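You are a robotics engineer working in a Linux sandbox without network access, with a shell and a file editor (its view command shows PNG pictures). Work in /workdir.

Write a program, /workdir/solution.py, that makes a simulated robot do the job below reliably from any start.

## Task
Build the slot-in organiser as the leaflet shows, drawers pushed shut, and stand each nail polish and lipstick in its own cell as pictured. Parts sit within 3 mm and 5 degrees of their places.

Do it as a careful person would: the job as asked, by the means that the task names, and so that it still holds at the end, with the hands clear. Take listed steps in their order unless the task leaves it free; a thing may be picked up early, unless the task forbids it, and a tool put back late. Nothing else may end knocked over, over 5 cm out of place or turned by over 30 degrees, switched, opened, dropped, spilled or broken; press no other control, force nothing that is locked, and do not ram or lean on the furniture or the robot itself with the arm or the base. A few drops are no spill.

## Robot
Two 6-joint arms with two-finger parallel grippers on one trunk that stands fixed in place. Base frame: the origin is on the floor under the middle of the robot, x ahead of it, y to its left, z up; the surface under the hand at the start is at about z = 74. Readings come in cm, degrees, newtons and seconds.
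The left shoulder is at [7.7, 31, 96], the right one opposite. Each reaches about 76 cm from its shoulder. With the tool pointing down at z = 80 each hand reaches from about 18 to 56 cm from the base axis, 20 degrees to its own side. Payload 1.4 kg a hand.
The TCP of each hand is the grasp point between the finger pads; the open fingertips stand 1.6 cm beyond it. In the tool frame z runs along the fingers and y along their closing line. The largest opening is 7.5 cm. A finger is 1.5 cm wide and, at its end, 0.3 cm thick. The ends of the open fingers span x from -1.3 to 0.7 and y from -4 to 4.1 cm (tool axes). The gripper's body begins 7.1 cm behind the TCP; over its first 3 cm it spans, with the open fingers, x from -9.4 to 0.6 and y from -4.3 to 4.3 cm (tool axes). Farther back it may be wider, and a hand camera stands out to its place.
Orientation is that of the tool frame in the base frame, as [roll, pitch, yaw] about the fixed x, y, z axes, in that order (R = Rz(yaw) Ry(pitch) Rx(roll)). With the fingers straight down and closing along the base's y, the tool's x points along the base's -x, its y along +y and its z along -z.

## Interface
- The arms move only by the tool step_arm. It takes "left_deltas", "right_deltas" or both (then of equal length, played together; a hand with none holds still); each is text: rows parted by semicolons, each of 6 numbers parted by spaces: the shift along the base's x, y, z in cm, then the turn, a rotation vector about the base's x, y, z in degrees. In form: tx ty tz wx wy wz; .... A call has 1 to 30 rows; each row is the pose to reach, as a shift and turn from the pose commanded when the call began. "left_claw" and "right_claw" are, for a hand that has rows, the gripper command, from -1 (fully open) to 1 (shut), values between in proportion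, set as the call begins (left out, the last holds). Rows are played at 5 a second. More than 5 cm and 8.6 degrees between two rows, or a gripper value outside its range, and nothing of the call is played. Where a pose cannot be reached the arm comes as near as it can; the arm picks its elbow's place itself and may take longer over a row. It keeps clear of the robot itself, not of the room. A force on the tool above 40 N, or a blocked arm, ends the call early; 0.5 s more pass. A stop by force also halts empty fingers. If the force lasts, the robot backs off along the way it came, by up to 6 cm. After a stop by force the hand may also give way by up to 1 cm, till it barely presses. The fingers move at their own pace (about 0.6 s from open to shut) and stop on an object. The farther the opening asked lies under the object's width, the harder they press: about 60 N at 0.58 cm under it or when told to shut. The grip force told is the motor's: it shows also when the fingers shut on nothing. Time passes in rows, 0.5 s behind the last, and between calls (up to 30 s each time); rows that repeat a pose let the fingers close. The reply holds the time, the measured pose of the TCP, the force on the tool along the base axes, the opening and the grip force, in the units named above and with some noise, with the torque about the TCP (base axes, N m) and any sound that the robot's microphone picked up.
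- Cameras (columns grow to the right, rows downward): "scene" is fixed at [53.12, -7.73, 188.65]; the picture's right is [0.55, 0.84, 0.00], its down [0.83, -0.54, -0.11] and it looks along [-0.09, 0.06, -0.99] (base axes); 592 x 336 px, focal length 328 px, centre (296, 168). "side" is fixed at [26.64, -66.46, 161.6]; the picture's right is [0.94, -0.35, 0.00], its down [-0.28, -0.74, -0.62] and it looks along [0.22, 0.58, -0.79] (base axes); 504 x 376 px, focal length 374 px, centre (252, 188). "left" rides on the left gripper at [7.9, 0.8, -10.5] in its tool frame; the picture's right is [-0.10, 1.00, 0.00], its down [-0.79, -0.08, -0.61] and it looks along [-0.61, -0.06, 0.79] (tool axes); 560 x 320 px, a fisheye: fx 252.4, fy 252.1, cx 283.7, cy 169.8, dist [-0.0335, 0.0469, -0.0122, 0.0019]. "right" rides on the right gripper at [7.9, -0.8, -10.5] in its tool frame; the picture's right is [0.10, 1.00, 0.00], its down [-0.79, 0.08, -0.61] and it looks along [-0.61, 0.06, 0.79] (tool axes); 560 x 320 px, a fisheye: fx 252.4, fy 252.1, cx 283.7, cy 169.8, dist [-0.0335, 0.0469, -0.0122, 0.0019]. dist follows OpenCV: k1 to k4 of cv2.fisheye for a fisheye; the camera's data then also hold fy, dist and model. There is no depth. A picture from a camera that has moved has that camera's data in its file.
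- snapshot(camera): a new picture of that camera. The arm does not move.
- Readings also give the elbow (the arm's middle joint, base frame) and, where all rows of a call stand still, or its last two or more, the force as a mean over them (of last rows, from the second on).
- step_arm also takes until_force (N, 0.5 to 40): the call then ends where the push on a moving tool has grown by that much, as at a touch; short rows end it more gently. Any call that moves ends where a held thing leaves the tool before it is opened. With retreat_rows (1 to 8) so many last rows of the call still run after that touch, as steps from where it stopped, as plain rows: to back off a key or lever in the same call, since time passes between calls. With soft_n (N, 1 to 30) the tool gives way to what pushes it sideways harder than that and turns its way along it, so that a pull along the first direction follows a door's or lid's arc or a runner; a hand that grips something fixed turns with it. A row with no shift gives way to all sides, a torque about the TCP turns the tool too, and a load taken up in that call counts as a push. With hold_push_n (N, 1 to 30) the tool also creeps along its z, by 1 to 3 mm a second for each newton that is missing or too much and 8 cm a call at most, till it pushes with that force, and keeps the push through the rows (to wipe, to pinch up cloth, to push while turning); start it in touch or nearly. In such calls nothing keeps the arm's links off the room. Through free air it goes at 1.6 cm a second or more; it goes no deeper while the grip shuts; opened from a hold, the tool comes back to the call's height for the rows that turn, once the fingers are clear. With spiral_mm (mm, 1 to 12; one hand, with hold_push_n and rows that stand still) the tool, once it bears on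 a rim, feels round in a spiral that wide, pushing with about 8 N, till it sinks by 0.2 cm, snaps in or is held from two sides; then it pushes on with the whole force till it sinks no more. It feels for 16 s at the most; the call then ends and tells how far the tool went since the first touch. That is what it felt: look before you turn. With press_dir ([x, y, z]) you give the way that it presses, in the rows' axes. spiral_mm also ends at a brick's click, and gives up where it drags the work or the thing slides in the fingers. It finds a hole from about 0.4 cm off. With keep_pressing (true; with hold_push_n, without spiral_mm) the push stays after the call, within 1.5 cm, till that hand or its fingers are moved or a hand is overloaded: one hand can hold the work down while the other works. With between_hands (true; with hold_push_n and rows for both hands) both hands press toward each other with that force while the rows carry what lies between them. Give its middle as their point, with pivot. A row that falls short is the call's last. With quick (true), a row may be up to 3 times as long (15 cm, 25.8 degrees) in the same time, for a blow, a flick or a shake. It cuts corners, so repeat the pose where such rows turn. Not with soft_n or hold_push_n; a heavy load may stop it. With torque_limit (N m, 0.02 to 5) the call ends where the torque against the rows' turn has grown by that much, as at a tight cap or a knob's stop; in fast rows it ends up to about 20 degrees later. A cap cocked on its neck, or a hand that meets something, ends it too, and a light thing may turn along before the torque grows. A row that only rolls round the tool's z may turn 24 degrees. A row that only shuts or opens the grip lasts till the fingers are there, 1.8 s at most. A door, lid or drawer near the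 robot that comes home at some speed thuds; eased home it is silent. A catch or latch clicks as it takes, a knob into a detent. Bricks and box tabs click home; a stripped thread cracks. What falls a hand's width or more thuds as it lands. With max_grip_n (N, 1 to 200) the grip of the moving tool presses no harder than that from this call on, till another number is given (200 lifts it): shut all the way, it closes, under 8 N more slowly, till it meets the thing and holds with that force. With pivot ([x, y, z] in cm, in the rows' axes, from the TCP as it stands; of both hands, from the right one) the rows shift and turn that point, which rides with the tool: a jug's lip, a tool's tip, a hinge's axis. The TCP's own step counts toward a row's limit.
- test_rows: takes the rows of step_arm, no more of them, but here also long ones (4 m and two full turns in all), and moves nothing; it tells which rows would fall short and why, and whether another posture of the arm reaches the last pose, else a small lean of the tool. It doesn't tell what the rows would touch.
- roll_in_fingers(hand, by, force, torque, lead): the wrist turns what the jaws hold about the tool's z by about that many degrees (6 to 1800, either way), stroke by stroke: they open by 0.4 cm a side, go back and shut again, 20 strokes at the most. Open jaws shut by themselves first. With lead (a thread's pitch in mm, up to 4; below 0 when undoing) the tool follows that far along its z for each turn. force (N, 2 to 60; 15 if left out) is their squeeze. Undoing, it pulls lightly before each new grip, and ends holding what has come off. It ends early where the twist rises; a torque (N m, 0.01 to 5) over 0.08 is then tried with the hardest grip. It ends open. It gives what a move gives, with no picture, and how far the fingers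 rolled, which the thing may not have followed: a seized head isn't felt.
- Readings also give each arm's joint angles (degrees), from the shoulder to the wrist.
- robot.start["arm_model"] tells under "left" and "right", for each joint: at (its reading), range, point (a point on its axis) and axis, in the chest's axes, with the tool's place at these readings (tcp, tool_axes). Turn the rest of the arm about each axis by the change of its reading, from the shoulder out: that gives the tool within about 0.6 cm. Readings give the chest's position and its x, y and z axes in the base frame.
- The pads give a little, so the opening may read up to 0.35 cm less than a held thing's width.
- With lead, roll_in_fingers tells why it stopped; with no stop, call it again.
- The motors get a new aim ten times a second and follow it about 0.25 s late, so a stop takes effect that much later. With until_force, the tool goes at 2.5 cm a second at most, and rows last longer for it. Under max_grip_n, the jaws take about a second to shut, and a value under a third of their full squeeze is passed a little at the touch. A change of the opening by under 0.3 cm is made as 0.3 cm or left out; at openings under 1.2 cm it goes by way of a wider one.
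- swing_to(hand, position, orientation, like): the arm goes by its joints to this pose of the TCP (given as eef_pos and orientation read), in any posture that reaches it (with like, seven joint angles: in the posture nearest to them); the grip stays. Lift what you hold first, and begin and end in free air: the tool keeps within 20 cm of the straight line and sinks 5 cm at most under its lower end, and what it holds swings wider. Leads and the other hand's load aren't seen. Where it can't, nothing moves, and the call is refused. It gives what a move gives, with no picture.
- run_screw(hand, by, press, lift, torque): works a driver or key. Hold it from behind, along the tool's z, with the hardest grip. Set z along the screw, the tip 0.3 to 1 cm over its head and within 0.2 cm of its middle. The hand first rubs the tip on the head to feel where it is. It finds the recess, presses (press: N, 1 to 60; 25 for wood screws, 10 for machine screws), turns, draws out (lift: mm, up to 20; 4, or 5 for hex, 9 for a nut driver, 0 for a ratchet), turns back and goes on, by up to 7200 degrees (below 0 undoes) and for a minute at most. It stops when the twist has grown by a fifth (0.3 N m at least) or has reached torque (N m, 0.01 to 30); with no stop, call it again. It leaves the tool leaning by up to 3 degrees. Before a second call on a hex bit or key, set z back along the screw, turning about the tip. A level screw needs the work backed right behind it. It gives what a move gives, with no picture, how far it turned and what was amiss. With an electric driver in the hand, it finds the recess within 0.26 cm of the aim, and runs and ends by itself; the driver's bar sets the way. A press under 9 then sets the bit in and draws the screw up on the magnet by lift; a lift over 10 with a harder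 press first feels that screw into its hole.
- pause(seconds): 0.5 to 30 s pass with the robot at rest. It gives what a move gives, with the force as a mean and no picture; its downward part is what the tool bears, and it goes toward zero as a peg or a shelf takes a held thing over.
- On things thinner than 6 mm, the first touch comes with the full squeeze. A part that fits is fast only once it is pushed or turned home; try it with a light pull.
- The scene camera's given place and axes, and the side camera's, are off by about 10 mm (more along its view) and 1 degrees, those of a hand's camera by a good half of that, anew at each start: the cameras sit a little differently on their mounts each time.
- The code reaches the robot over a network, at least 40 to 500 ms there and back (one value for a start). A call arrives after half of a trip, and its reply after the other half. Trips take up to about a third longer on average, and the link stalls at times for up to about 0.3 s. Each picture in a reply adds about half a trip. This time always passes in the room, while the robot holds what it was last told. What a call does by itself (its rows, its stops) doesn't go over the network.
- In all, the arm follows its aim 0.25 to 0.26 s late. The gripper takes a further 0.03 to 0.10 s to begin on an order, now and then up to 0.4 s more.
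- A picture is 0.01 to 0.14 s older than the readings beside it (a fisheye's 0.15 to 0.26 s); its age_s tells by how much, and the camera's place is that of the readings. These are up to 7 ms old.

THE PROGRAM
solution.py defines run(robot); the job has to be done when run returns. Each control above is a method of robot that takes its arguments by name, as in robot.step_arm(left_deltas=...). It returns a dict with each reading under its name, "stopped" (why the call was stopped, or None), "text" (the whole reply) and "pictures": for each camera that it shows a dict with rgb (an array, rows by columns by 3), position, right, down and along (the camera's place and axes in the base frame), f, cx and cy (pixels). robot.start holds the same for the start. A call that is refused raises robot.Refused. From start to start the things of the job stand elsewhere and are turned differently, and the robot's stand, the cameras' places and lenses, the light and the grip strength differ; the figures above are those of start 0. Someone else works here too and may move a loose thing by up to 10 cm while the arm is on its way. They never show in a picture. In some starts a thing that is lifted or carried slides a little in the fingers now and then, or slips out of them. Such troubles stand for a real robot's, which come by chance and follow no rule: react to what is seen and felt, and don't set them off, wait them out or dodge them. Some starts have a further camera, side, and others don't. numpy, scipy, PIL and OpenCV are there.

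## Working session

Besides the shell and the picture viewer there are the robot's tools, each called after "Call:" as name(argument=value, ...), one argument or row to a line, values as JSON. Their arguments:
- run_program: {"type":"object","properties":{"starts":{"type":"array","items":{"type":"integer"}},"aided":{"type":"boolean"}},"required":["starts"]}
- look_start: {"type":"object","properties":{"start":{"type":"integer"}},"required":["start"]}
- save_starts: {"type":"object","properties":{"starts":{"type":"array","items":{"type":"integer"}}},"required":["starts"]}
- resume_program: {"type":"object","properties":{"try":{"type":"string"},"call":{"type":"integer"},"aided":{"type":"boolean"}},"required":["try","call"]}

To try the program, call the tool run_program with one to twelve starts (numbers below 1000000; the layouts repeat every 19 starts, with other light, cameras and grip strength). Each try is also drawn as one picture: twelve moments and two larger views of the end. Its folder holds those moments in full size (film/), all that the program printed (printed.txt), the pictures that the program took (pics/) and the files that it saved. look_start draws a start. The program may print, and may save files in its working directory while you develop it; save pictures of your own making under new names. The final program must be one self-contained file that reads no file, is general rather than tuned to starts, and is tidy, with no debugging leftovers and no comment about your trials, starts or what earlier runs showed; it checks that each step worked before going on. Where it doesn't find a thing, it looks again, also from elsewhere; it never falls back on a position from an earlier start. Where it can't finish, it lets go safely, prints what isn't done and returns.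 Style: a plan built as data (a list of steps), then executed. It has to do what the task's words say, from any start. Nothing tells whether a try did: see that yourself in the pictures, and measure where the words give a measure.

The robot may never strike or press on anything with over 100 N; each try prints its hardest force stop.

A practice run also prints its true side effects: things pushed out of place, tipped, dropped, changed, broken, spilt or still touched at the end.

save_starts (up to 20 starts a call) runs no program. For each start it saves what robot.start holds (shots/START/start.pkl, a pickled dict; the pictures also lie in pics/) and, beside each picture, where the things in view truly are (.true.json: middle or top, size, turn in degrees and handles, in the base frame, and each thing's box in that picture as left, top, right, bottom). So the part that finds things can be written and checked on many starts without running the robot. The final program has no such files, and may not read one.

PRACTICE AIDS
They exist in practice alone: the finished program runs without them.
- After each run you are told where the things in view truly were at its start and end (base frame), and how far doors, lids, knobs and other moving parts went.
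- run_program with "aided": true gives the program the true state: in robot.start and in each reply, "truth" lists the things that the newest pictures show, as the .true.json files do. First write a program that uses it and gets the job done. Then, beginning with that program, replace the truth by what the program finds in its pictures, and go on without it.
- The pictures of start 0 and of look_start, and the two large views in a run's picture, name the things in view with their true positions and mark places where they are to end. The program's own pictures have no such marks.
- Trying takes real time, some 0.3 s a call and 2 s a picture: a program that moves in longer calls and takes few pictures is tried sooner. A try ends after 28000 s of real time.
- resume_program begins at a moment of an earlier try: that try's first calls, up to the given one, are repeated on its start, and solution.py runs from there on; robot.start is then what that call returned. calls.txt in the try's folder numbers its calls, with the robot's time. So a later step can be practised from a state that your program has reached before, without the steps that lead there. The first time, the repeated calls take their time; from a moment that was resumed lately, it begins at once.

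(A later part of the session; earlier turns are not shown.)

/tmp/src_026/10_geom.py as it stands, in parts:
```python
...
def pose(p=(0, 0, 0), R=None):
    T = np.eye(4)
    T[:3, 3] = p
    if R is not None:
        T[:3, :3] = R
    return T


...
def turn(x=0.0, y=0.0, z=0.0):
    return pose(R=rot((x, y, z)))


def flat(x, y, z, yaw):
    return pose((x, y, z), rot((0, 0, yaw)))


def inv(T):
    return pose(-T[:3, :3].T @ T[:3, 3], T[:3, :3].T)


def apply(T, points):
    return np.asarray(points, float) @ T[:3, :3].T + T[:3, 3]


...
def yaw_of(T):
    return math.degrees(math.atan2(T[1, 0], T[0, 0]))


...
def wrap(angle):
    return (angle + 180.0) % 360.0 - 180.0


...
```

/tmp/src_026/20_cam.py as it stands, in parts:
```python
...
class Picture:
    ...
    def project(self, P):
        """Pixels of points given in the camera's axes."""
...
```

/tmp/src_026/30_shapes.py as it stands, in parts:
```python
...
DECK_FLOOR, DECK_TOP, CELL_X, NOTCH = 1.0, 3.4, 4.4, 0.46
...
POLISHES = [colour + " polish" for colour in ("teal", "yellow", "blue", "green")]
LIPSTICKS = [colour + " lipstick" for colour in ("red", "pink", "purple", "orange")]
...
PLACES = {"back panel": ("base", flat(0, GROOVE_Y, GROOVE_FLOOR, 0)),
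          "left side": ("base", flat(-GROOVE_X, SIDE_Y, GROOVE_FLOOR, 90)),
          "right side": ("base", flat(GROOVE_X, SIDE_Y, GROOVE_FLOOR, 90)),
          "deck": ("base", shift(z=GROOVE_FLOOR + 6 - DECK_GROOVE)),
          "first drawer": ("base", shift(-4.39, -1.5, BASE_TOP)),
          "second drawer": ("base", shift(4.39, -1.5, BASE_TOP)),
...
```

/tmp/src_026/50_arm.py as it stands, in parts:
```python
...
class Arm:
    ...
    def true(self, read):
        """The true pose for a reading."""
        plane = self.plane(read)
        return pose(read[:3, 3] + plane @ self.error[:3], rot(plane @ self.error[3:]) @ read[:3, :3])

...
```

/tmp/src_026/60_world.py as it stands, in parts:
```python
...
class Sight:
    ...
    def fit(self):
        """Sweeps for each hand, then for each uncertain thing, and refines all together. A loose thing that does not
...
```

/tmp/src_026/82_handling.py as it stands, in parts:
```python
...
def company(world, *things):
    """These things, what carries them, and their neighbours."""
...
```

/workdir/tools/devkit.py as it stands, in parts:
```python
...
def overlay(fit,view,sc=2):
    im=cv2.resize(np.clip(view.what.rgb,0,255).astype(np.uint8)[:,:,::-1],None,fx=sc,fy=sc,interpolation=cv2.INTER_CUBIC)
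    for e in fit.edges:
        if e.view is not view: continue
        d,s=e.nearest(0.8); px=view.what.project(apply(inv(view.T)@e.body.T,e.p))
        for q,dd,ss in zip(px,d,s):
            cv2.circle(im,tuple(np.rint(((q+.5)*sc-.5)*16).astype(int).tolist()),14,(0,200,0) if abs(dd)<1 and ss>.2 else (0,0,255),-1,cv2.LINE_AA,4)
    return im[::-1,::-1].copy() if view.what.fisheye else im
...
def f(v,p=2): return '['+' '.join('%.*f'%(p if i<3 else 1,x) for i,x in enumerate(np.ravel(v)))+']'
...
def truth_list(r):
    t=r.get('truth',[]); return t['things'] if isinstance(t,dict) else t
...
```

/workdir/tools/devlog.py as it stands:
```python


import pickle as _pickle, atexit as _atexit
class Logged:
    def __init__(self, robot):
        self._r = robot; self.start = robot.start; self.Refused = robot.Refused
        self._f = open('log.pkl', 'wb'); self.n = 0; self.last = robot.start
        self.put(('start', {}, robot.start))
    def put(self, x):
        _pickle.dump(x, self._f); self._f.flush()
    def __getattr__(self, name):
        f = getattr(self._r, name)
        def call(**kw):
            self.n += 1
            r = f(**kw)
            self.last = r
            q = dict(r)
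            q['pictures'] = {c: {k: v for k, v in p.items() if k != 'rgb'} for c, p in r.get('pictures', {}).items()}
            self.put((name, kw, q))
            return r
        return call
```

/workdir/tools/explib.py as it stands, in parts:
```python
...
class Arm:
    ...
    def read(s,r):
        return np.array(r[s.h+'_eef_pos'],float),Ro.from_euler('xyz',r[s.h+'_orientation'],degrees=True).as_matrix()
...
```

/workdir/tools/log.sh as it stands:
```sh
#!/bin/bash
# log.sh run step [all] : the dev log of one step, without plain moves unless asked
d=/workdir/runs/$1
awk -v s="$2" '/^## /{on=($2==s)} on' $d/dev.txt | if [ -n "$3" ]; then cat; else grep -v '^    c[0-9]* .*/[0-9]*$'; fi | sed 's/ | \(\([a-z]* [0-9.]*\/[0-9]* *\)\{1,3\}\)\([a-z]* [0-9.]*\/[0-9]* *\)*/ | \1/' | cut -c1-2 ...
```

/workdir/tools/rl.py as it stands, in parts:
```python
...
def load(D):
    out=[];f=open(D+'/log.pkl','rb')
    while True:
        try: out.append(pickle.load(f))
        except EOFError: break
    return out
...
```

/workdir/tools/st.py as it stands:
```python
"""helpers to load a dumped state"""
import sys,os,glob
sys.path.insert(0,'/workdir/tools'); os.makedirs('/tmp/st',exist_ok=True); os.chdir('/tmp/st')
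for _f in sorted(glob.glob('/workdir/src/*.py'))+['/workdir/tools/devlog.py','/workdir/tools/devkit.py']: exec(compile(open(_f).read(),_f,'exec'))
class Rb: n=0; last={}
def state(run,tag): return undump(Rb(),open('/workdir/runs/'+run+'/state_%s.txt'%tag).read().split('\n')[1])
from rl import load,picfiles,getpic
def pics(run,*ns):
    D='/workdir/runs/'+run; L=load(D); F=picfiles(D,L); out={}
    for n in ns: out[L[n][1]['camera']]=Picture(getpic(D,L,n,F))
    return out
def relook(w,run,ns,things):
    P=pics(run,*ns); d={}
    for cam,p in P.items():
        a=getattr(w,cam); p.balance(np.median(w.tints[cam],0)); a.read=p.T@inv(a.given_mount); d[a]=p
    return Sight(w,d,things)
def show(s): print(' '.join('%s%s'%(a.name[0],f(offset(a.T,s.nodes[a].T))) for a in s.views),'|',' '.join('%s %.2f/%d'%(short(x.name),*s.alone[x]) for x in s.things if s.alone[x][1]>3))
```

View /workdir/v/a.png

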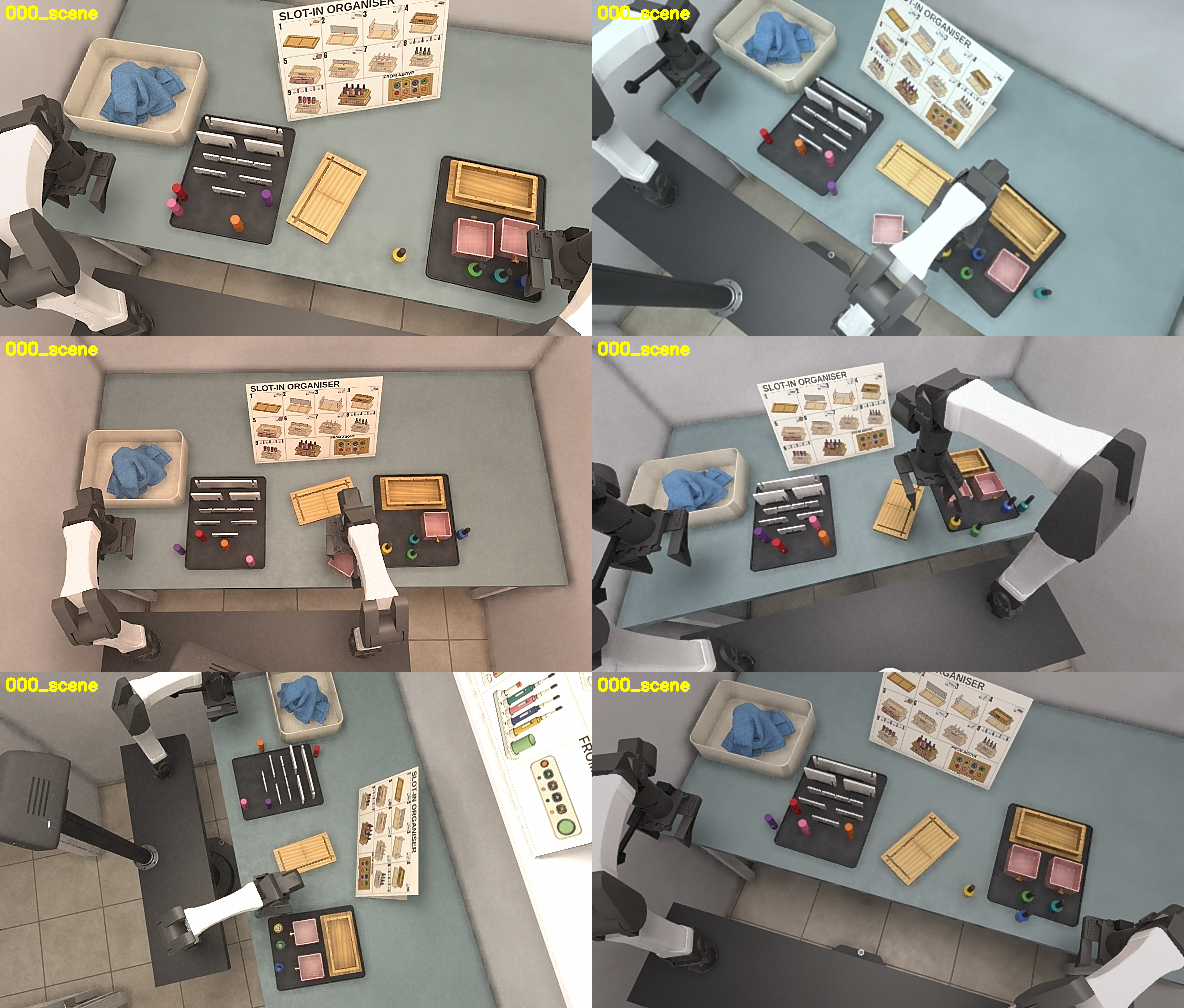

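```bash
cd /workdir && cat tools/devkit.py | cut -c1-220 | head -90; tail -30 runs/026_start2/errs.txt | cut -c1-200; ls runs/026_start2 | grep -v '^L' | tr '\n' ' '
```

```text
np.set_printoptions(precision=2,suppress=True,linewidth=190)
import time as _time, base64 as _b64, zlib as _zlib
_log=open('dev.txt','w')
def dev(*a):
    print(*a,file=_log,flush=True)
def overlay(fit,view,sc=2):
    im=cv2.resize(np.clip(view.what.rgb,0,255).astype(np.uint8)[:,:,::-1],None,fx=sc,fy=sc,interpolation=cv2.INTER_CUBIC)
    for e in fit.edges:
        if e.view is not view: continue
        d,s=e.nearest(0.8); px=view.what.project(apply(inv(view.T)@e.body.T,e.p))
        for q,dd,ss in zip(px,d,s):
            cv2.circle(im,tuple(np.rint(((q+.5)*sc-.5)*16).astype(int).tolist()),14,(0,200,0) if abs(dd)<1 and ss>.2 else (0,0,255),-1,cv2.LINE_AA,4)
    return im[::-1,::-1].copy() if view.what.fisheye else im
def short(n): return ''.join(x[:3] for x in n.split())
def f(v,p=2): return '['+' '.join('%.*f'%(p if i<3 else 1,x) for i,x in enumerate(np.ravel(v)))+']'
_fit0=Sight.fit
def _fit(self):
    t=_time.process_time(); _fit0(self); t=_time.process_time()-t; n=self.world.robot.n
    try:
        cv2.imwrite('L%04d%s.jpg'%(n,'w'*(self.wider>1)),np.vstack([overlay(self.last,v) for v in self.views.values()]),[1,85])
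    except Exception as e: dev('overlay',e)
    dev('  L%d%s %.1fs'%(n,'w'*(self.wider>1),t),' '.join('%s%s'%(a.name[0],f(offset(a.T,self.nodes[a].T))) for a in self.views),'|',' '.join('%s %.2f/%d'%(short(x.name),*self.alone[x]) for x in self.things if self.alone
        *[' grip'+f(offset(x.at,inv(self.nodes[x.on].T)@self.nodes[x].T)) for x in self.things if isinstance(x.on,Arm)])
    tr=truth_list(self.world.robot.last); out=[]
    for x in self.things[:2]:
        c=apply(self.nodes[x].T,x.middle); key=x.name.split()[-1].replace('side','side panel') if 'back' not in x.name else 'back'
        cand=[t for t in tr if key in t['name'] and 'centre' in t]
        if cand:
            t=min(cand,key=lambda t:np.linalg.norm(c-t['centre'])); T=self.nodes[x].T
            out.append('%s err%s yaw %.1f/%.0f tilt %.1f/%s'%(short(x.name),f(c-t['centre']),yaw_of(T),t.get('yaw',0),tilt_of(T),t.get('tilt')))
    if out: dev('     truth',' '.join(out))
    return self
Sight.fit=_fit
_work0=work_in
def work_in(world,arm,seat,turned,stroke):
    x=arm.holds
    try: _work0(world,arm,seat,turned,stroke)
    finally:
        P=inv(seat)@x.T@inv(turned); dev('   stroke spot',f(apply(P,stroke.spot)-stroke.spot),'want',f(apply(stroke.at,stroke.spot)-stroke.spot),'rot',f(rotvec(P[:3,:3]),1),'want',f(rotvec(stroke.at[:3,:3]),1))
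def truth_list(r):
    t=r.get('truth',[]); return t['things'] if isinstance(t,dict) else t
_send0=World._send
def _send(self,a,rows,claw):
    try: _send0(self,a,rows,claw)
    finally:
        r=self.robot.last
        extra=[l[:110] for l in r['text'].split('\n') if l and not l.startswith(('time_s','left_','right_','chest','left joints','right joints'))]
        dev('    c%d t%.0f %s n%d at%s off%s F%s w%.2f/%.0f'%(self.robot.n,r['time_s'],a.name[0],len(rows),f(a.read[:3,3],1),f(np.r_[a.read[:3,3]-a.aim[:3,3],rotvec(a.read[:3,:3]@a.aim[:3,:3].T)]),f(a.force,0),a.opening,
World._send=_send
_find0=Search.find
def _find(self,thing,*a,**k):
    r=_find0(self,thing,*a,**k); dev('  find',thing.name,r and '%.2f %s yaw %.0f tilt %.0f'%(r[0],f(r[1][:3,3],1),yaw_of(r[1]),tilt_of(r[1]))); return r
Search.find=_find
_facing0=Search.facing
def _facing(self,thing,T):
    r=_facing0(self,thing,T); dev('  facing',thing.name,'%.0f %.2f'%(yaw_of(T),r)); return r
Search.facing=_facing
def dump(w):
    nm=lambda x:x and x.name
    d=dict(things={x.name:{k:(nm(v) if k=='on' else v) for k,v in x.__dict__.items() if k not in('shape','balls','weight','middle')} for x in w.things.values()},
       arms={a.name:{k:(nm(v) if k=='holds' else v) for k,v in a.__dict__.items() if k!='lens'} for a in w.arms},
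       fx=[(x.shape.boxes,x.at) for x in w.fixtures],rest={k:v for k,v in w.__dict__.items() if k not in('robot','left','right','arms','things','fixtures')})
    return _b64.b64encode(_zlib.compress(_pickle.dumps(d))).decode()
def undump(robot,s):
    d=_pickle.loads(_zlib.decompress(_b64.b64decode(s))); w=World.__new__(World); w.robot=robot; w.__dict__.update(d['rest'])
    w.things={n:Thing(n,sh) for n,sh in SHAPES.items()}; w.left,w.right=w.arms=[Arm.__new__(Arm),Arm.__new__(Arm)]
    by={**w.things,'left':w.left,'right':w.right,None:None}
    for n,v in d['things'].items(): w.things[n].__dict__.update(v,on=by[v['on']])
    for n,v in d['arms'].items(): by[n].__dict__.update(v,holds=by[v['holds']])
    w.fixtures=[]
    for h,T in d['fx']: w.fixtures.append(Thing('fixture',Solid('white',list(np.reshape(h,(-1,2,3))),spacing=9))); w.fixtures[-1].put(None,T,np.zeros(6))
    return w
def mark(w,tag):
    open('state_%s.txt'%tag,'w').write('%d\n%s'%(w.robot.n,dump(w))); dev('== %s call %d cpu %.0f'%(tag,w.robot.n,_time.process_time()))

_misfit0=misfit
def misfit(thing,T):
    r=_misfit0(thing,T); dev('   misfit %.2f'%r,f(offset(T,thing.T))); return r
_learn0=Arm.learn
def _learn(self,true,cov):
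    far=apart(self.seen_at,self.read); e=self.error; _learn0(self,true,cov)
    print(self.name[0],*np.r_[far,self.solve(self.read)[0],self.error,self.error-e].round(2),file=_errs,flush=True)
Arm.learn=_learn; _errs=open('errs.txt','w')
l 2.22 1.78 43.03 35.27 73.19 71.16 90.55 -94.31 0.55 0.19 0.29 3.45 -0.56 -0.05 0.01 -0.04 -0.03 -0.01 0.13 -0.11
r 0.0 0.01 16.36 -6.62 97.6 68.06 53.42 1.11 0.29 -0.43 0.15 -1.17 1.3 -1.82 0.01 0.01 0.02 -0.03 -0.03 0.03
l 0.11 0.38 42.96 35.33 73.09 71.08 90.7 -94.06 0.54 0.17 0.26 3.39 -0.51 -0.05 -0.01 -0.01 -0.03 -0.06 0.05 0.0
r 0.01 0.01 16.37 -6.6 97.58 68.04 53.42 1.13 0.29 -0.43 0.17 -1.18 1.32 -1.84 -0.0 0.0 0.02 -0.01 0.02 -0.02
l 0.0 0.0 42.96 35.33 73.08 71.09 90.7 -94.06 0.55 0.18 0.26 3.37 -0.46 -0.05 0.0 0.0 -0.0 -0.02 0.05 0.0
r 0.0 0.01 16.37 -6.6 97.58 68.04 53.41 1.13 0.28 -0.42 0.18 -1.2 1.29 -1.84 -0.01 0.01 0.0 -0.02 -0.02 -0.01
l 3.96 0.09 42.86 36.41 80.43 62.67 90.67 -94.07 0.57 0.21 0.29 3.4 -0.53 -0.01 0.02 0.04 0.03 0.03 -0.07 0.03
r 0.0 0.01 16.37 -6.6 97.58 68.03 53.4 1.12 0.26 -0.42 0.18 -1.2 1.32 -1.84 -0.02 0.0 0.0 -0.0 0.03 -0.0
l 3.77 0.35 43.05 34.69 74.5 70.46 90.36 -93.79 0.56 0.31 0.27 3.35 -0.5 0.1 -0.0 0.1 -0.02 -0.05 0.03 0.11
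r 0.02 0.01 16.39 -6.58 97.56 68.02 53.4 1.14 0.22 -0.43 0.17 -1.22 1.37 -1.9 -0.04 -0.01 -0.01 -0.01 0.04 -0.06
l 32.48 61.74 -2.73 25.18 97.31 58.63 91.73 -77.85 0.36 0.02 0.27 3.04 -1.0 -0.55 -0.2 -0.29 0.0 -0.3 -0.51 -0.65
l 3.95 0.79 -3.63 29.22 100.83 51.56 91.89 -78.15 0.4 0.05 0.22 2.9 -1.09 -0.65 0.04 0.03 -0.05 -0.14 -0.09 -0.1
l 38.28 62.17 47.28 43.06 57.28 78.63 92.08 -89.39 0.54 0.21 0.32 3.1 -0.44 0.32 0.15 0.16 0.1 0.2 0.65 0.97
r 5.41 19.85 24.38 -27.99 114.9 57.53 66.04 30.05 0.21 -0.47 0.24 -0.47 1.01 -2.12 -0.01 -0.04 0.07 0.75 -0.35 -0.22
l 1.55 1.55 47.84 43.45 59.63 76.96 91.36 -89.67 0.54 0.29 0.33 3.16 -0.38 0.35 -0.0 0.08 0.0 0.06 0.06 0.03
r 0.01 0.02 24.4 -28.0 114.9 57.54 66.03 30.05 0.17 -0.5 0.22 -0.38 1.0 -2.13 -0.04 -0.03 -0.01 0.09 -0.01 -0.01
l 3.86 0.62 47.92 44.54 66.43 69.4 90.83 -89.55 0.51 0.27 0.28 3.16 -0.45 0.35 -0.02 -0.02 -0.05 0.0 -0.08 0.0
r 0.02 0.03 24.44 -28.0 114.94 57.52 66.04 30.08 0.19 -0.52 0.22 -0.34 1.0 -2.14 0.02 -0.02 0.0 0.04 -0.0 -0.01
l 3.93 0.3 48.32 43.97 58.48 78.09 90.62 -89.29 0.54 0.29 0.28 3.19 -0.51 0.33 0.02 0.02 -0.0 0.03 -0.06 -0.02
r 0.02 0.02 24.46 -28.02 114.97 57.51 66.03 30.08 0.18 -0.52 0.22 -0.29 1.0 -2.11 -0.01 -0.01 -0.0 0.05 0.0 0.03
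l 51.31 138.27 -25.06 46.06 63.47 57.1 80.55 -23.87 0.06 -0.15 0.2 2.96 -0.64 0.24 -0.48 -0.44 -0.08 -0.23 -0.13 -0.09
l 4.03 0.54 -25.24 51.33 62.68 52.53 80.98 -23.8 0.03 -0.15 0.13 2.84 -0.67 0.25 -0.03 -0.01 -0.07 -0.12 -0.02 0.02
l 56.12 92.21 43.47 51.91 39.79 78.55 75.58 -47.17 0.39 0.16 -0.03 3.17 -0.8 1.13 0.36 0.31 -0.16 0.33 -0.14 0.88
r 5.41 20.04 37.75 -28.26 124.42 42.27 87.05 56.87 0.15 -0.41 0.26 0.02 0.4 -2.14 -0.03 0.11 0.04 0.32 -0.6 -0.03
l 1.44 0.71 43.9 49.16 47.97 72.83 75.68 -47.38 0.4 0.18 -0.05 3.25 -0.67 1.04 0.01 0.02 -0.03 0.07 0.13 -0.09
r 0.02 0.02 37.77 -28.27 124.44 42.27 87.06 56.87 0.1 -0.41 0.26 -0.02 0.32 -2.08 -0.05 -0.0 -0.0 -0.04 -0.08 0.06
l 3.8 0.63 43.83 48.35 58.08 63.39 75.09 -47.61 0.41 0.1 -0.07 3.29 -0.7 0.88 0.01 -0.09 -0.02 0.05 -0.03 -0.17
r 0.02 0.03 37.79 -28.27 124.46 42.28 87.06 56.88 0.11 -0.42 0.28 -0.05 0.24 -1.95 0.01 -0.01 0.02 -0.03 -0.08 0.13
l 3.99 0.38 43.35 46.88 51.74 71.26 74.94 -48.46 0.41 0.08 -0.05 3.25 -0.65 0.9 -0.0 -0.02 0.02 -0.04 0.06 0.02
r 0.03 0.03 37.81 -28.27 124.51 42.26 87.07 56.88 0.12 -0.4 0.29 -0.08 0.22 -1.96 0.01 0.02 0.01 -0.04 -0.02 -0.01
calls.txt dev.txt errs.txt film film.png log.pkl pics printed.txt solution.py state_1.txt state_10.txt state_11.txt state_12.txt state_13.txt state_14.txt state_15.txt state_16.txt state_17.txt state_18.txt state_19.txt state_2.txt state_20.txt state_21.txt state_22.txt state_23.txt state_24.txt state_25.txt state_26.txt state_3.txt state_4.txt state_5.txt state_6.txt state_7.txt state_8.txt state_9.txt 
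```

```bash
cd /workdir && tools/log.sh 026_start2 21 all | cut -c1-190; tools/log.sh 026_start2 18 all | cut -c1-190
```

```text
## 21 fit_in red lipstick 0
    c555 t1099 r n21 at[20.9 -42.5 103.2] off[-0.00 -0.00 0.10 -0.3 0.1 -0.2] F[0 0 0] w2.69/0
    c556 t1105 l n28 at[47.4 54.9 87.8] off[-0.23 -0.05 0.09 0.2 0.2 0.0] F[-1 -0 0] w7.47/0
  L557 0.2s l[0.24 0.58 0.28 0.0 0.4 0.9] | redlip 0.83/46 pinlip 0.86/48 oralip 1.00/26 
     truth redlip err[0.15 0.14 -0.01] yaw 135.0/87 tilt 0.0/0 pinlip err[-3.40 -6.20 -0.00] yaw -60.1/87 tilt 0.0/0
    c558 t1107 l n4 at[47.4 55.0 87.7] off[-0.20 0.01 0.02 0.1 0.3 0.1] F[-0 -0 0] w3.97/0
    c559 t1109 l n9 at[47.7 55.8 84.1] off[-0.02 0.10 0.09 0.1 0.2 0.2] F[-0 0 1] w3.97/0
  L560 0.2s l[-0.00 0.03 0.02 -0.0 0.3 -0.0] | redlip 0.82/64 pinlip 0.89/63 oralip 1.00/24 
     truth redlip err[0.17 0.15 -0.02] yaw 135.0/87 tilt 0.0/0 pinlip err[-3.40 -6.21 -0.00] yaw -60.1/87 tilt 0.0/0
    c561 t1112 l n10 at[47.5 55.9 80.8] off[-0.07 -0.06 -0.14 -0.0 -0.2 -0.2] F[1 -1 -0] w3.97/0
    c562 t1114 l n4 at[47.4 55.9 80.8] off[-0.10 -0.03 -0.14 0.1 0.2 -0.2] F[-1 -1 -0] w2.12/55
    c563 t1116 l n8 at[47.3 55.9 82.5] off[-0.14 -0.07 -0.15 -0.1 0.1 0.0] F[0 0 -0] w2.12/55
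    c564 t1124 l n30 at[39.7 14.5 100.7] off[-1.75 5.89 7.42 -1.6 -3.8 1.5] F[-2 1 -2] w2.12/55
    c565 t1126 l n8 at[41.4 8.5 93.1] off[-0.04 -0.07 -0.18 -0.2 0.1 0.2] F[-1 0 -1] w2.12/55
    c566 t1131 r n21 at[33.0 -3.0 104.5] off[0.07 -0.07 0.12 -0.1 -0.2 -0.1] F[-0 0 0] w2.69/0
    c567 t1133 r n2 at[32.9 -3.0 104.4] off[-0.04 -0.05 -0.00 -0.1 0.4 -0.0] F[0 -1 -0] w7.48/0
  L569 0.7s l[-0.45 -0.15 -0.15 -1.0 -0.8 0.1] r[0.21 -0.13 0.10 1.0 1.6 1.8] | redlip 0.70/73 dec 0.89/297 londiv 0.86/83 grip[0.06 -0.08 0.01 -0.6 0.1 0.0]
     truth redlip err[0.38 -0.20 -0.13] yaw -2.7/-50 tilt 0.6/0 dec err[0.47 -0.18 0.03] yaw -92.4/-93 tilt 0.2/0
    c570 t1136 l n9 at[40.7 8.8 91.6] off[-0.06 -0.01 -0.03 0.0 -0.1 0.0] F[1 -1 0] w2.12/55
  L572 0.6s l[0.00 -0.04 -0.00 -0.1 0.0 0.2] r[-0.01 0.05 0.03 0.1 0.0 0.0] | redlip 0.75/73 dec 0.83/323 londiv 0.87/82 grip[-0.02 0.00 0.00 0.0 0.2 -0.0]
     truth redlip err[0.37 -0.18 -0.03] yaw -2.6/-50 tilt 0.2/0 dec err[0.48 -0.18 0.04] yaw -92.3/-93 tilt 0.2/0
    c573 t1140 l n9 at[40.8 8.8 88.2] off[-0.00 -0.05 0.01 -0.1 0.0 0.1] F[-2 -0 -0] w2.12/55
   stroke spot [0.05 -0.00 0.31] want [0.00 0.00 0.30] rot [-0.0 -0.1 0.1] want [0.0 0.0 0.0]
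    c574 t1142 l n6 at[40.8 8.8 87.7] off[-0.04 -0.02 -0.13 -0.0 0.1 0.2] F[-1 1 0] w2.12/55
   stroke spot [0.03 -0.06 -0.13] want [0.00 0.00 0.00] rot [-0.1 -0.1 0.2] want [0.0 0.0 0.0]
  L576 0.7s l[0.01 -0.04 -0.03 0.0 0.1 0.0] r[-0.00 0.02 0.02 0.0 0.0 -0.0] | redlip 0.62/54 dec 0.91/393 londiv 0.91/76 grip[-0.03 -0.00 0.05 -0.0 -0.1 0.0]
     truth redlip err[0.33 -0.20 -0.03] yaw -2.2/-50 tilt 0.3/0 dec err[0.49 -0.15 0.03] yaw -92.3/-93 tilt 0.2/0
  L576w 0.8s l[0.01 -0.06 -0.03 0.0 0.1 0.0] r[-0.01 0.03 0.01 0.1 0.0 0.0] | redlip 0.62/55 dec 0.91/392 londiv 0.91/78 grip[-0.66 0.04 0.07 0.1 6.5 0.0]
     truth redlip err[0.11 -0.17 -0.03] yaw -2.2/-50 tilt 6.8/0 dec err[0.48 -0.17 0.04] yaw -92.3/-93 tilt 0.2/0
   misfit 0.11 [-0.08 -0.10 -0.05 -0.1 0.1 0.1]
    c577 t1145 l n3 at[40.8 8.8 87.7] off[-0.00 -0.01 0.00 -0.0 0.1 0.0] F[-2 0 -0] w2.12/55
    c578 t1146 l n2 at[40.8 8.8 87.7] off[-0.01 -0.03 0.00 -0.1 0.2 0.0] F[-1 0 -0] w3.42/0
    c579 t1149 l n10 at[40.5 8.8 91.6] off[-0.02 0.01 -0.13 0.0 0.3 0.3] F[-1 -1 0] w3.42/0
  L581 0.7s l[-0.02 0.03 0.06 -0.1 -0.0 -0.0] r[0.01 -0.00 -0.01 0.0 -0.0 0.0] | redlip 0.70/71 dec 0.82/330 londiv 0.90/79 
     truth redlip err[0.32 -0.29 -0.14] yaw -2.3/-50 tilt 0.3/0 dec err[0.47 -0.19 0.04] yaw -92.4/-93 tilt 0.2/0
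   misfit 0.16 [-0.08 -0.15 -0.16 -0.1 0.1 0.1]
== 22 call 581 cpu 105
## 18 fit_in yellow polish 0
    c474 t956 r n18 at[46.0 -19.4 89.0] off[0.07 0.17 0.24 0.2 -0.4 0.2] F[1 -0 2] w2.69/0
  L475 0.3s r[0.82 -0.06 -0.85 1.2 0.1 -0.5] | yelpol 0.80/25 tra 0.85/50 grepol 0.88/35 
     truth yelpol err[0.79 -0.38 0.00] yaw -0.0/-90 tilt 0.0/0
    c476 t958 r n2 at[45.9 -19.4 88.8] off[0.00 0.11 0.01 -0.1 0.3 0.1] F[-1 -0 0] w3.60/0
    c477 t960 r n10 at[46.1 -19.5 83.9] off[-0.03 -0.07 0.01 -0.0 0.2 -0.1] F[-0 -0 -0] w3.60/0
  L478 0.3s r[-0.00 0.09 0.19 0.3 0.0 0.0] | yelpol 0.77/46 tra 0.80/51 grepol 0.79/57 
     truth yelpol err[0.78 -0.39 0.01] yaw -0.0/-90 tilt 0.0/0
    c479 t963 r n9 at[46.4 -20.1 81.2] off[0.02 0.10 0.09 0.2 0.0 0.0] F[-1 0 -0] w3.60/0
    c480 t965 r n4 at[46.3 -20.1 81.1] off[-0.04 0.06 0.00 0.2 0.2 -0.0] F[-2 -0 1] w1.42/55
    c481 t967 r n8 at[46.3 -20.1 82.7] off[-0.06 -0.01 -0.19 -0.1 0.4 0.1] F[0 -0 -2] w1.42/55
    c482 t974 r n30 at[43.6 0.9 93.8] off[-1.52 -3.18 0.73 -2.7 -9.0 26.3] F[-3 -2 -2] w1.42/55
    c483 t976 r n8 at[45.3 4.1 93.0] off[0.18 0.00 -0.05 -0.2 -0.2 0.2] F[-0 -0 -1] w1.42/54
    c484 t983 l n26 at[31.6 9.3 104.5] off[0.04 0.00 0.11 0.1 -0.3 -0.1] F[-1 0 1] w7.47/0
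  L486 0.5s r[-0.11 0.11 0.97 0.7 -1.4 1.3] l[-0.89 -0.22 -0.27 -0.9 -1.4 -2.1] | yelpol 0.85/67 dec 0.95/486 middiv 0.95/49 grip[-0.01 -0.06 0.08 -0.5 0.8 -0.0]
     truth yelpol err[0.37 -0.05 -0.34] yaw -78.6/87 tilt 0.2/2 dec err[0.44 -0.12 0.05] yaw -93.0/-93 tilt 0.2/0
    c487 t985 r n5 at[44.8 3.8 92.2] off[0.08 -0.03 -0.37 -0.4 0.3 -0.0] F[2 1 -0] w1.42/56
  L489 0.4s r[0.03 -0.03 0.02 0.0 -0.1 -0.0] l[-0.05 -0.04 0.01 -0.0 0.1 -0.1] | yelpol 0.81/66 dec 0.95/504 middiv 0.93/46 grip[-0.01 -0.00 0.03 -0.0 0.1 -0.0]
     truth yelpol err[0.38 -0.07 -0.39] yaw -78.1/88 tilt 0.8/2 dec err[0.45 -0.12 0.05] yaw -93.0/-93 tilt 0.2/0
    c490 t987 r n4 at[44.8 3.8 92.4] off[0.05 0.00 -0.16 -0.3 0.1 0.0] F[1 1 -2] w1.42/55
  L492 0.4s r[-0.00 -0.01 0.02 -0.0 -0.0 0.0] l[-0.03 -0.01 -0.00 -0.0 0.1 -0.1] | yelpol 0.82/66 dec 0.97/501 middiv 0.93/46 grip[0.01 -0.00 0.01 -0.0 -0.1 0.0]
     truth yelpol err[0.39 -0.06 -0.36] yaw -78.1/88 tilt 0.7/2 dec err[0.45 -0.13 0.05] yaw -93.0/-93 tilt 0.1/0
    c493 t991 r n9 at[44.7 3.7 89.3] off[-0.02 -0.00 0.18 -0.2 -0.0 0.2] F[-0 -0 -0] w1.42/56
   stroke spot [0.03 -0.01 0.48] want [0.00 0.00 0.30] rot [0.0 -0.2 0.2] want [0.0 0.0 0.0]
    c494 t992 r n6 at[44.5 3.6 88.4] off[-0.29 -0.16 -0.35 -0.9 0.5 0.2] F[-3 -2 -1] w1.42/55
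   stroke spot [0.29 -0.34 -0.35] want [0.00 0.00 0.00] rot [-0.5 -0.9 0.2] want [0.0 0.0 0.0]
  L496 0.5s r[0.01 0.00 -0.02 0.1 -0.0 -0.1] l[-0.01 -0.00 -0.00 0.0 0.0 0.1] | yelpol 0.78/56 dec 0.96/535 londiv 0.93/88 grip[-0.06 0.00 0.02 0.0 0.5 0.0]
     truth yelpol err[0.43 -0.07 -0.37] yaw -77.8/88 tilt 0.9/2 dec err[0.45 -0.12 0.05] yaw -93.1/-93 tilt 0.1/0
   misfit 0.52 [0.18 -0.47 -0.31 -0.7 -0.3 0.3]
    c497 t994 r n3 at[44.4 3.5 88.6] off[0.01 0.03 0.16 -0.2 0.0 0.4] F[1 1 -0] w1.42/55
    c498 t996 r n2 at[44.4 3.5 88.6] off[-0.01 0.03 0.15 -0.2 0.1 0.3] F[1 1 -0] w2.62/0
    c499 t998 r n10 at[44.6 2.9 93.1] off[0.02 0.03 0.63 0.0 -0.2 -0.1] F[-0 -0 1] w2.62/0
  L501 0.5s r[0.15 -0.04 0.00 0.0 -0.1 -0.1] l[-0.01 -0.03 0.04 0.1 0.1 0.1] | yelpol 0.80/71 dec 0.97/539 middiv 0.95/54 
     truth yelpol err[0.43 -0.12 -0.28] yaw -77.9/88 tilt 0.8/0 dec err[0.48 -0.22 0.04] yaw -93.1/-93 tilt 0.1/0
   misfit 0.57 [0.25 -0.52 -0.32 -0.4 0.7 0.3]
== 19 call 501 cpu 90
```

```bash
cd /workdir && cat > tools/final.py <<'E'
"""final.py run... : true offsets of the parts from their places, from the last truths of an aided run"""
import sys
runs=sys.argv[1:]
exec(open('/workdir/tools/st.py').read())
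for run in runs:
    L=load('/workdir/runs/'+run); tag=sorted(int(os.path.basename(p)[6:-4]) for p in glob.glob('/workdir/runs/%s/state_[0-9]*.txt'%run))[-1]
    w=state(run,str(tag)); last={}
    for x in L:
        if len(x)>2 and isinstance(x[2],dict):
            for t in truth_list(x[2]):
                if 'centre' in t: last[t['name']]=t
    d=last['top deck']; D=flat(*d['centre'][:2],0,d['yaw'])
    if abs(wrap(d['yaw']-yaw_of(w['deck'].T)))>90: D=D@turn(z=180)
    out=[]
    for n in POLISHES+LIPSTICKS:
        t=last[n.replace(' polish',' nail polish')]; e=(apply(inv(D),t['centre'])-PLACES[n][1][:3,3])[:2]
        m=(w[n].at[:3,3]-PLACES[n][1][:3,3])[:2] if w[n].on else [9,9]
        out.append('%s %+.0f,%+.0f(%+.0f,%+.0f)'%(n[:3],*10*e,*10*np.array(m)))
    print(run,tag,' '.join(out))
E
python3 tools/final.py 026_start{15,18,2,4,6,7,9}
```

```text
Traceback (most recent call last):
  File "/workdir/tools/final.py", line 16, in <module>
    t=last[n.replace(' polish',' nail polish')]; e=(apply(inv(D),t['centre'])-PLACES[n][1][:3,3])[:2]
      ~~~~^^^^^^^^^^^^^^^^^^^^^^^^^^^^^^^^^^^^^
KeyError: 'pink lipstick'
```

```bash
cd /workdir && python3 - <<'E'
exec(open('/workdir/tools/st.py').read())
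L=load('/workdir/runs/026_start15')
print({t['name'] for x in L if len(x)>2 and isinstance(x[2],dict) for t in truth_list(x[2])})
E
sed -i "s/t=last\[n.replace(' polish',' nail polish')\]/t=last[n.replace(' polish',' nail polish') if n!='pink lipstick' else [k for k in last if 'lipstick' in k and k.split()[0] not in('red','purple','orange')][0]]/" tools/final.py; python3 tools/final.py 026_start{15,18,2,4,6,7,9}
```

```text
{'red lipstick', 'side panel', 'small drawer', 'short divider', 'blue nail polish', 'green nail polish', 'teal nail polish', 'long divider', 'back panel', 'organiser base', 'yellow nail polish', 'top deck'}Traceback (most recent call last):
  File "/workdir/tools/final.py", line 16, in <module>
    t=last[n.replace(' polish',' nail polish') if n!='pink lipstick' else [k for k in last if 'lipstick' in k and k.split()[0] not in('red','purple','orange')][0]]; e=(apply(inv(D),t['centre'])-PLACES[n][1][:3,3])[:2]
                                                                          ~~~~~~~~~~~~~~~~~~~~~~~~~~~~~~~~~~~~~~~~~~~~~~~~~~~~~~~~~~~~~~~~~~~~~~~~~~~~~~~~~~~~~^^^
IndexError: list index out of range
```

```bash
cd /workdir && python3 - <<'E'
s=open('tools/final.py').read()
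import re
a=s.index("        t=last["); b=s.index("; e=(")
s=s[:a]+"        t=last.get(n.replace(' polish',' nail polish'))\n        if not t: out.append('%s (%+.0f,%+.0f)'%(n[:3],*10*(w[n].at[:3,3]-PLACES[n][1][:3,3])[:2])); continue\n        e=("+s[b+5:]
open('tools/final.py','w').write(s)
E
python3 tools/final.py 026_start{15,18,2,4,6,7,9}; python3 - <<'E'
import json
for n in (0,3):
    t=json.load(open('/workdir/shots/%d/pics/000_scene.true.json'%n)); 
    print(type(t), t.keys() if isinstance(t,dict) else '')
    for x in (t if isinstance(t,list) else t['things']): print({k:v for k,v in x.items() if k!='box'}) if 'polish' in x['name'] or 'lip' in x['name'] else 0
E
```

```text
026_start15 26 tea +3,-3(+3,-1) yel +3,+1(+3,+1) blu +5,+2(+5,+1) gre -2,-1(-1,-1) red -2,-3(-3,-2) pin (+1,-1) pur (-0,-2) ora (+0,-1)
026_start18 26 tea +4,-2(+4,-2) yel +5,-1(+3,-1) blu +5,-1(+2,-2) gre +4,-2(+1,-2) red -1,+1(-1,-0) pin (+2,-1) pur (+1,-1) ora (-1,-0)
026_start2 26 tea +5,-4(+4,-3) yel +5,-3(+4,-4) blu +4,+1(+3,-0) gre +5,-1(+4,-2) red +0,+0(+1,-1) pin (+1,-1) pur (+4,-2) ora (+5,-2)
026_start4 26 tea +4,-2(+4,-1) yel +2,+2(+1,+1) blu +5,-0(+4,+0) gre +4,+2(+3,-0) red -2,-1(-1,-2) pin (-2,+3) pur (-1,+2) ora (-5,+1)
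026_start6 26 tea +5,-1(+4,-1) yel +5,-1(+3,-1) blu +5,-1(+3,-2) gre +5,-1(+5,-2) red +3,-3(+1,-2) pin (+2,+0) pur (-1,-1) ora (+1,-2)
026_start7 26 tea +4,-1(+4,-2) yel +1,-2(+2,-2) blu +3,+1(+2,-0) gre +1,+2(-0,+0) red -0,+1(-0,-1) pin (+1,-2) pur (-1,-1) ora (-1,-2)
026_start9 26 tea +5,-3(+3,-4) yel +5,-2(+4,-4) blu +3,+1(+2,+1) gre +4,+3(+1,-0) red +0,-0(-1,+0) pin (-1,+1) pur (-0,+2) ora (-1,+1)
<class 'dict'> dict_keys(['time_s', 'things'])
{'name': 'teal nail polish', 'centre': [33.6, -36.9, 78.0], 'size': [3.1, 3.0, 8.0], 'yaw': 130.0, 'tilt': 0, 'foot_top_z': [74.0, 82.0]}
{'name': 'yellow nail polish', 'centre': [41.2, -21.6, 78.0], 'size': [3.1, 3.0, 8.0], 'yaw': -24.0, 'tilt': 0, 'foot_top_z': [74.0, 82.0]}
{'name': 'blue nail polish', 'centre': [33.9, -42.9, 78.0], 'size': [3.1, 3.0, 8.0], 'yaw': -93.0, 'tilt': 0, 'foot_top_z': [74.0, 82.0]}
{'name': 'green nail polish', 'centre': [39.7, -37.6, 78.5], 'size': [3.1, 3.0, 8.0], 'yaw': -81.0, 'tilt': 0, 'foot_top_z': [74.5, 82.5]}
{'name': 'red lipstick', 'centre': [55.0, 12.0, 77.7], 'size': [2.2, 2.2, 7.4], 'yaw': 39.0, 'tilt': 0, 'foot_top_z': [74.0, 81.4]}
<class 'dict'> dict_keys(['time_s', 'things'])
{'name': 'teal nail polish', 'centre': [29.1, -27.4, 78.0], 'size': [3.1, 3.0, 8.0], 'yaw': 18.0, 'tilt': 0, 'foot_top_z': [74.0, 82.0]}
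{'name': 'yellow nail polish', 'centre': [35.0, -33.8, 78.5], 'size': [3.1, 3.0, 8.0], 'yaw': -94.0, 'tilt': 0, 'foot_top_z': [74.5, 82.5]}
{'name': 'blue nail polish', 'centre': [32.4, -47.1, 78.5], 'size': [3.1, 3.0, 8.0], 'yaw': 71.0, 'tilt': 0, 'foot_top_z': [74.5, 82.5]}
{'name': 'green nail polish', 'centre': [34.6, -39.6, 78.5], 'size': [3.1, 3.0, 8.0], 'yaw': -94.0, 'tilt': 0, 'foot_top_z': [74.5, 82.5]}
{'name': 'red lipstick', 'centre': [63.9, 29.0, 77.7], 'size': [2.2, 2.2, 7.4], 'yaw': 162.0, 'tilt': 0, 'foot_top_z': [74.0, 81.4]}
```

View /workdir/runs/026_start2/film.png

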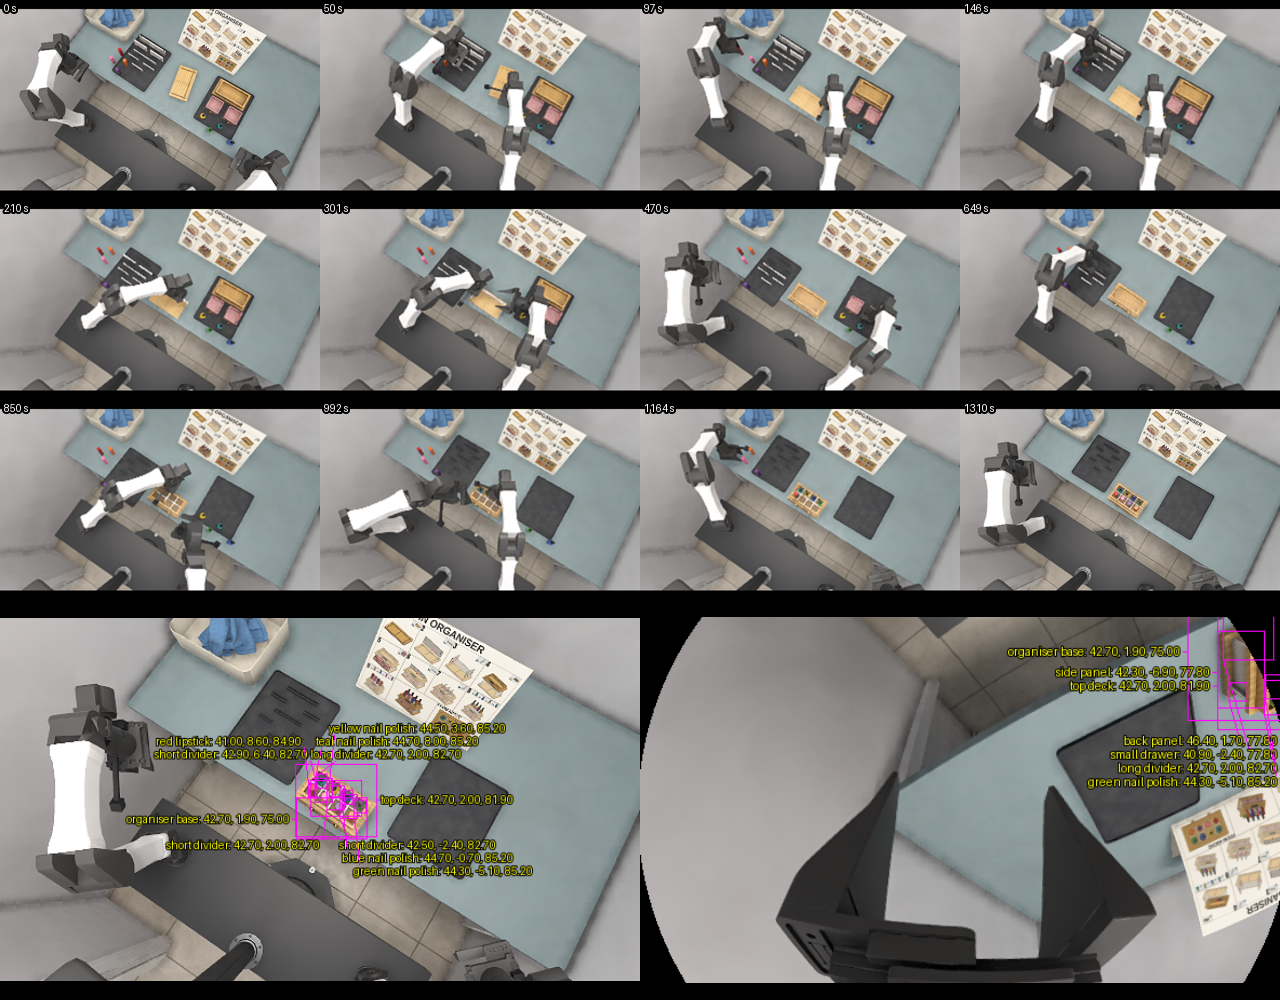

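```bash
cd /workdir && cat > /tmp/pz.py <<'E'
exec(open('/workdir/tools/st.py').read())
import re
tiles=[]
for run,tag,name in [('026_start2','19','yellow polish'),('026_start6','21','green polish'),('026_start9','18','teal polish'),('026_start4','20','blue polish')]:
    w=state(run,tag); n=int(open('/workdir/runs/%s/state_%s.txt'%(run,tag)).read().split('\n')[0])
    x=w[name]; print(name,x.at[:3,3]-PLACES[name][1][:3,3])
    x.at=pose(np.r_[x.at[:2,3],DECK_FLOOR]); x.spread=np.array([.2,.2,.001,.01,.01,.01])
    s=relook(w,run,(n-1,n),company(w,x,w['deck'])).fit(); show(s)
    for a,v in s.views.items():
        c=v.what.project(apply(inv(v.T),apply(s.nodes[x].T,[(0,0,4)])))[0]
        sc=6; im=overlay(s.last,v,sc)[::-1,::-1]; c=(c*sc).astype(int); im=np.pad(im,((400,400),(400,400),(0,0)))
        tiles.append(im[c[1]+400-280:c[1]+400+280,c[0]+400-200:c[0]+400+200][::-1,::-1])
cv2.imwrite('/workdir/v/a.png',np.vstack([np.hstack(tiles[0::2]),np.hstack(tiles[1::2])]))
E
python3 /tmp/pz.py; sed -n 100,120p src/30_shapes.py
```

```text
yellow polish [ 0.37 -0.43 -0.32]
r[0.00 -0.01 -0.01 -0.0 -0.0 -0.0] l[-0.01 -0.00 0.01 -0.0 0.0 0.0] | yelpol 0.76/72 dec 0.97/536 middiv 0.96/54 londiv 0.94/71 bas 0.54/35
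green polish [ 0.46 -0.22 -0.37]
r[-0.00 0.00 -0.00 -0.0 0.0 -0.0] l[0.00 -0.00 -0.00 -0.0 -0.0 0.0] | grepol 0.64/85 dec 0.96/379 londiv 0.94/64 middiv 0.99/56 yelpol 0.76/56 blupol 0.79/76 bas 0.59/78
teal polish [ 0.33 -0.37 -0.47]
r[-0.00 -0.00 -0.00 -0.0 0.0 0.0] l[0.00 -0.01 -0.01 -0.0 -0.0 0.0] | teapol 0.43/93 dec 0.89/291 middiv 0.96/32 londiv 0.91/69 lefdiv 0.93/63 bas 0.75/54
blue polish [ 0.42  0.   -0.46]
r[0.00 0.00 -0.00 0.0 -0.0 -0.0] l[0.00 0.01 0.01 0.0 -0.0 -0.0] | blupol 0.39/91 dec 0.87/370 middiv 0.90/40 londiv 0.81/89 yelpol 0.65/64 bas 0.54/15
        a = (boxes[None, :, 0] - eye) * reciprocal[:, None]
        b = (boxes[None, :, 1] - eye) * reciprocal[:, None]
        enter, leave = np.minimum(a, b).max(-1), np.maximum(a, b).min(-1)
        return ((enter < leave) & (enter < 1) & (leave > 0)).any(1)


class Round:
    """A stack of upright cylinders, each given as (radius, z from, z to, whether it has the part's colour), on a
    foot of its own radius."""

    def __init__(self, material, foot, *drums):
        self.material, self.foot, self.drums = material, foot, drums
        self.boxes = np.array([slab(2 * r, 2 * r, z0, z1) for r, z0, z1, _ in drums])
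        self.hull = np.array([self.boxes[:, 0].min(0), self.boxes[:, 1].max(0)])
        radius, z0, z1, _ = drums[0]
        self.skin = np.array([(radius * math.cos(a), radius * math.sin(a), z)
                              for a in np.arange(12) * math.pi / 6 for z in (z0, z1)])

    def outline(self, eye):
        """As for a solid: the two flanks of each cylinder, the rim of its top and the near rim of the foot.
        The near rim of a black cap does not show."""
```

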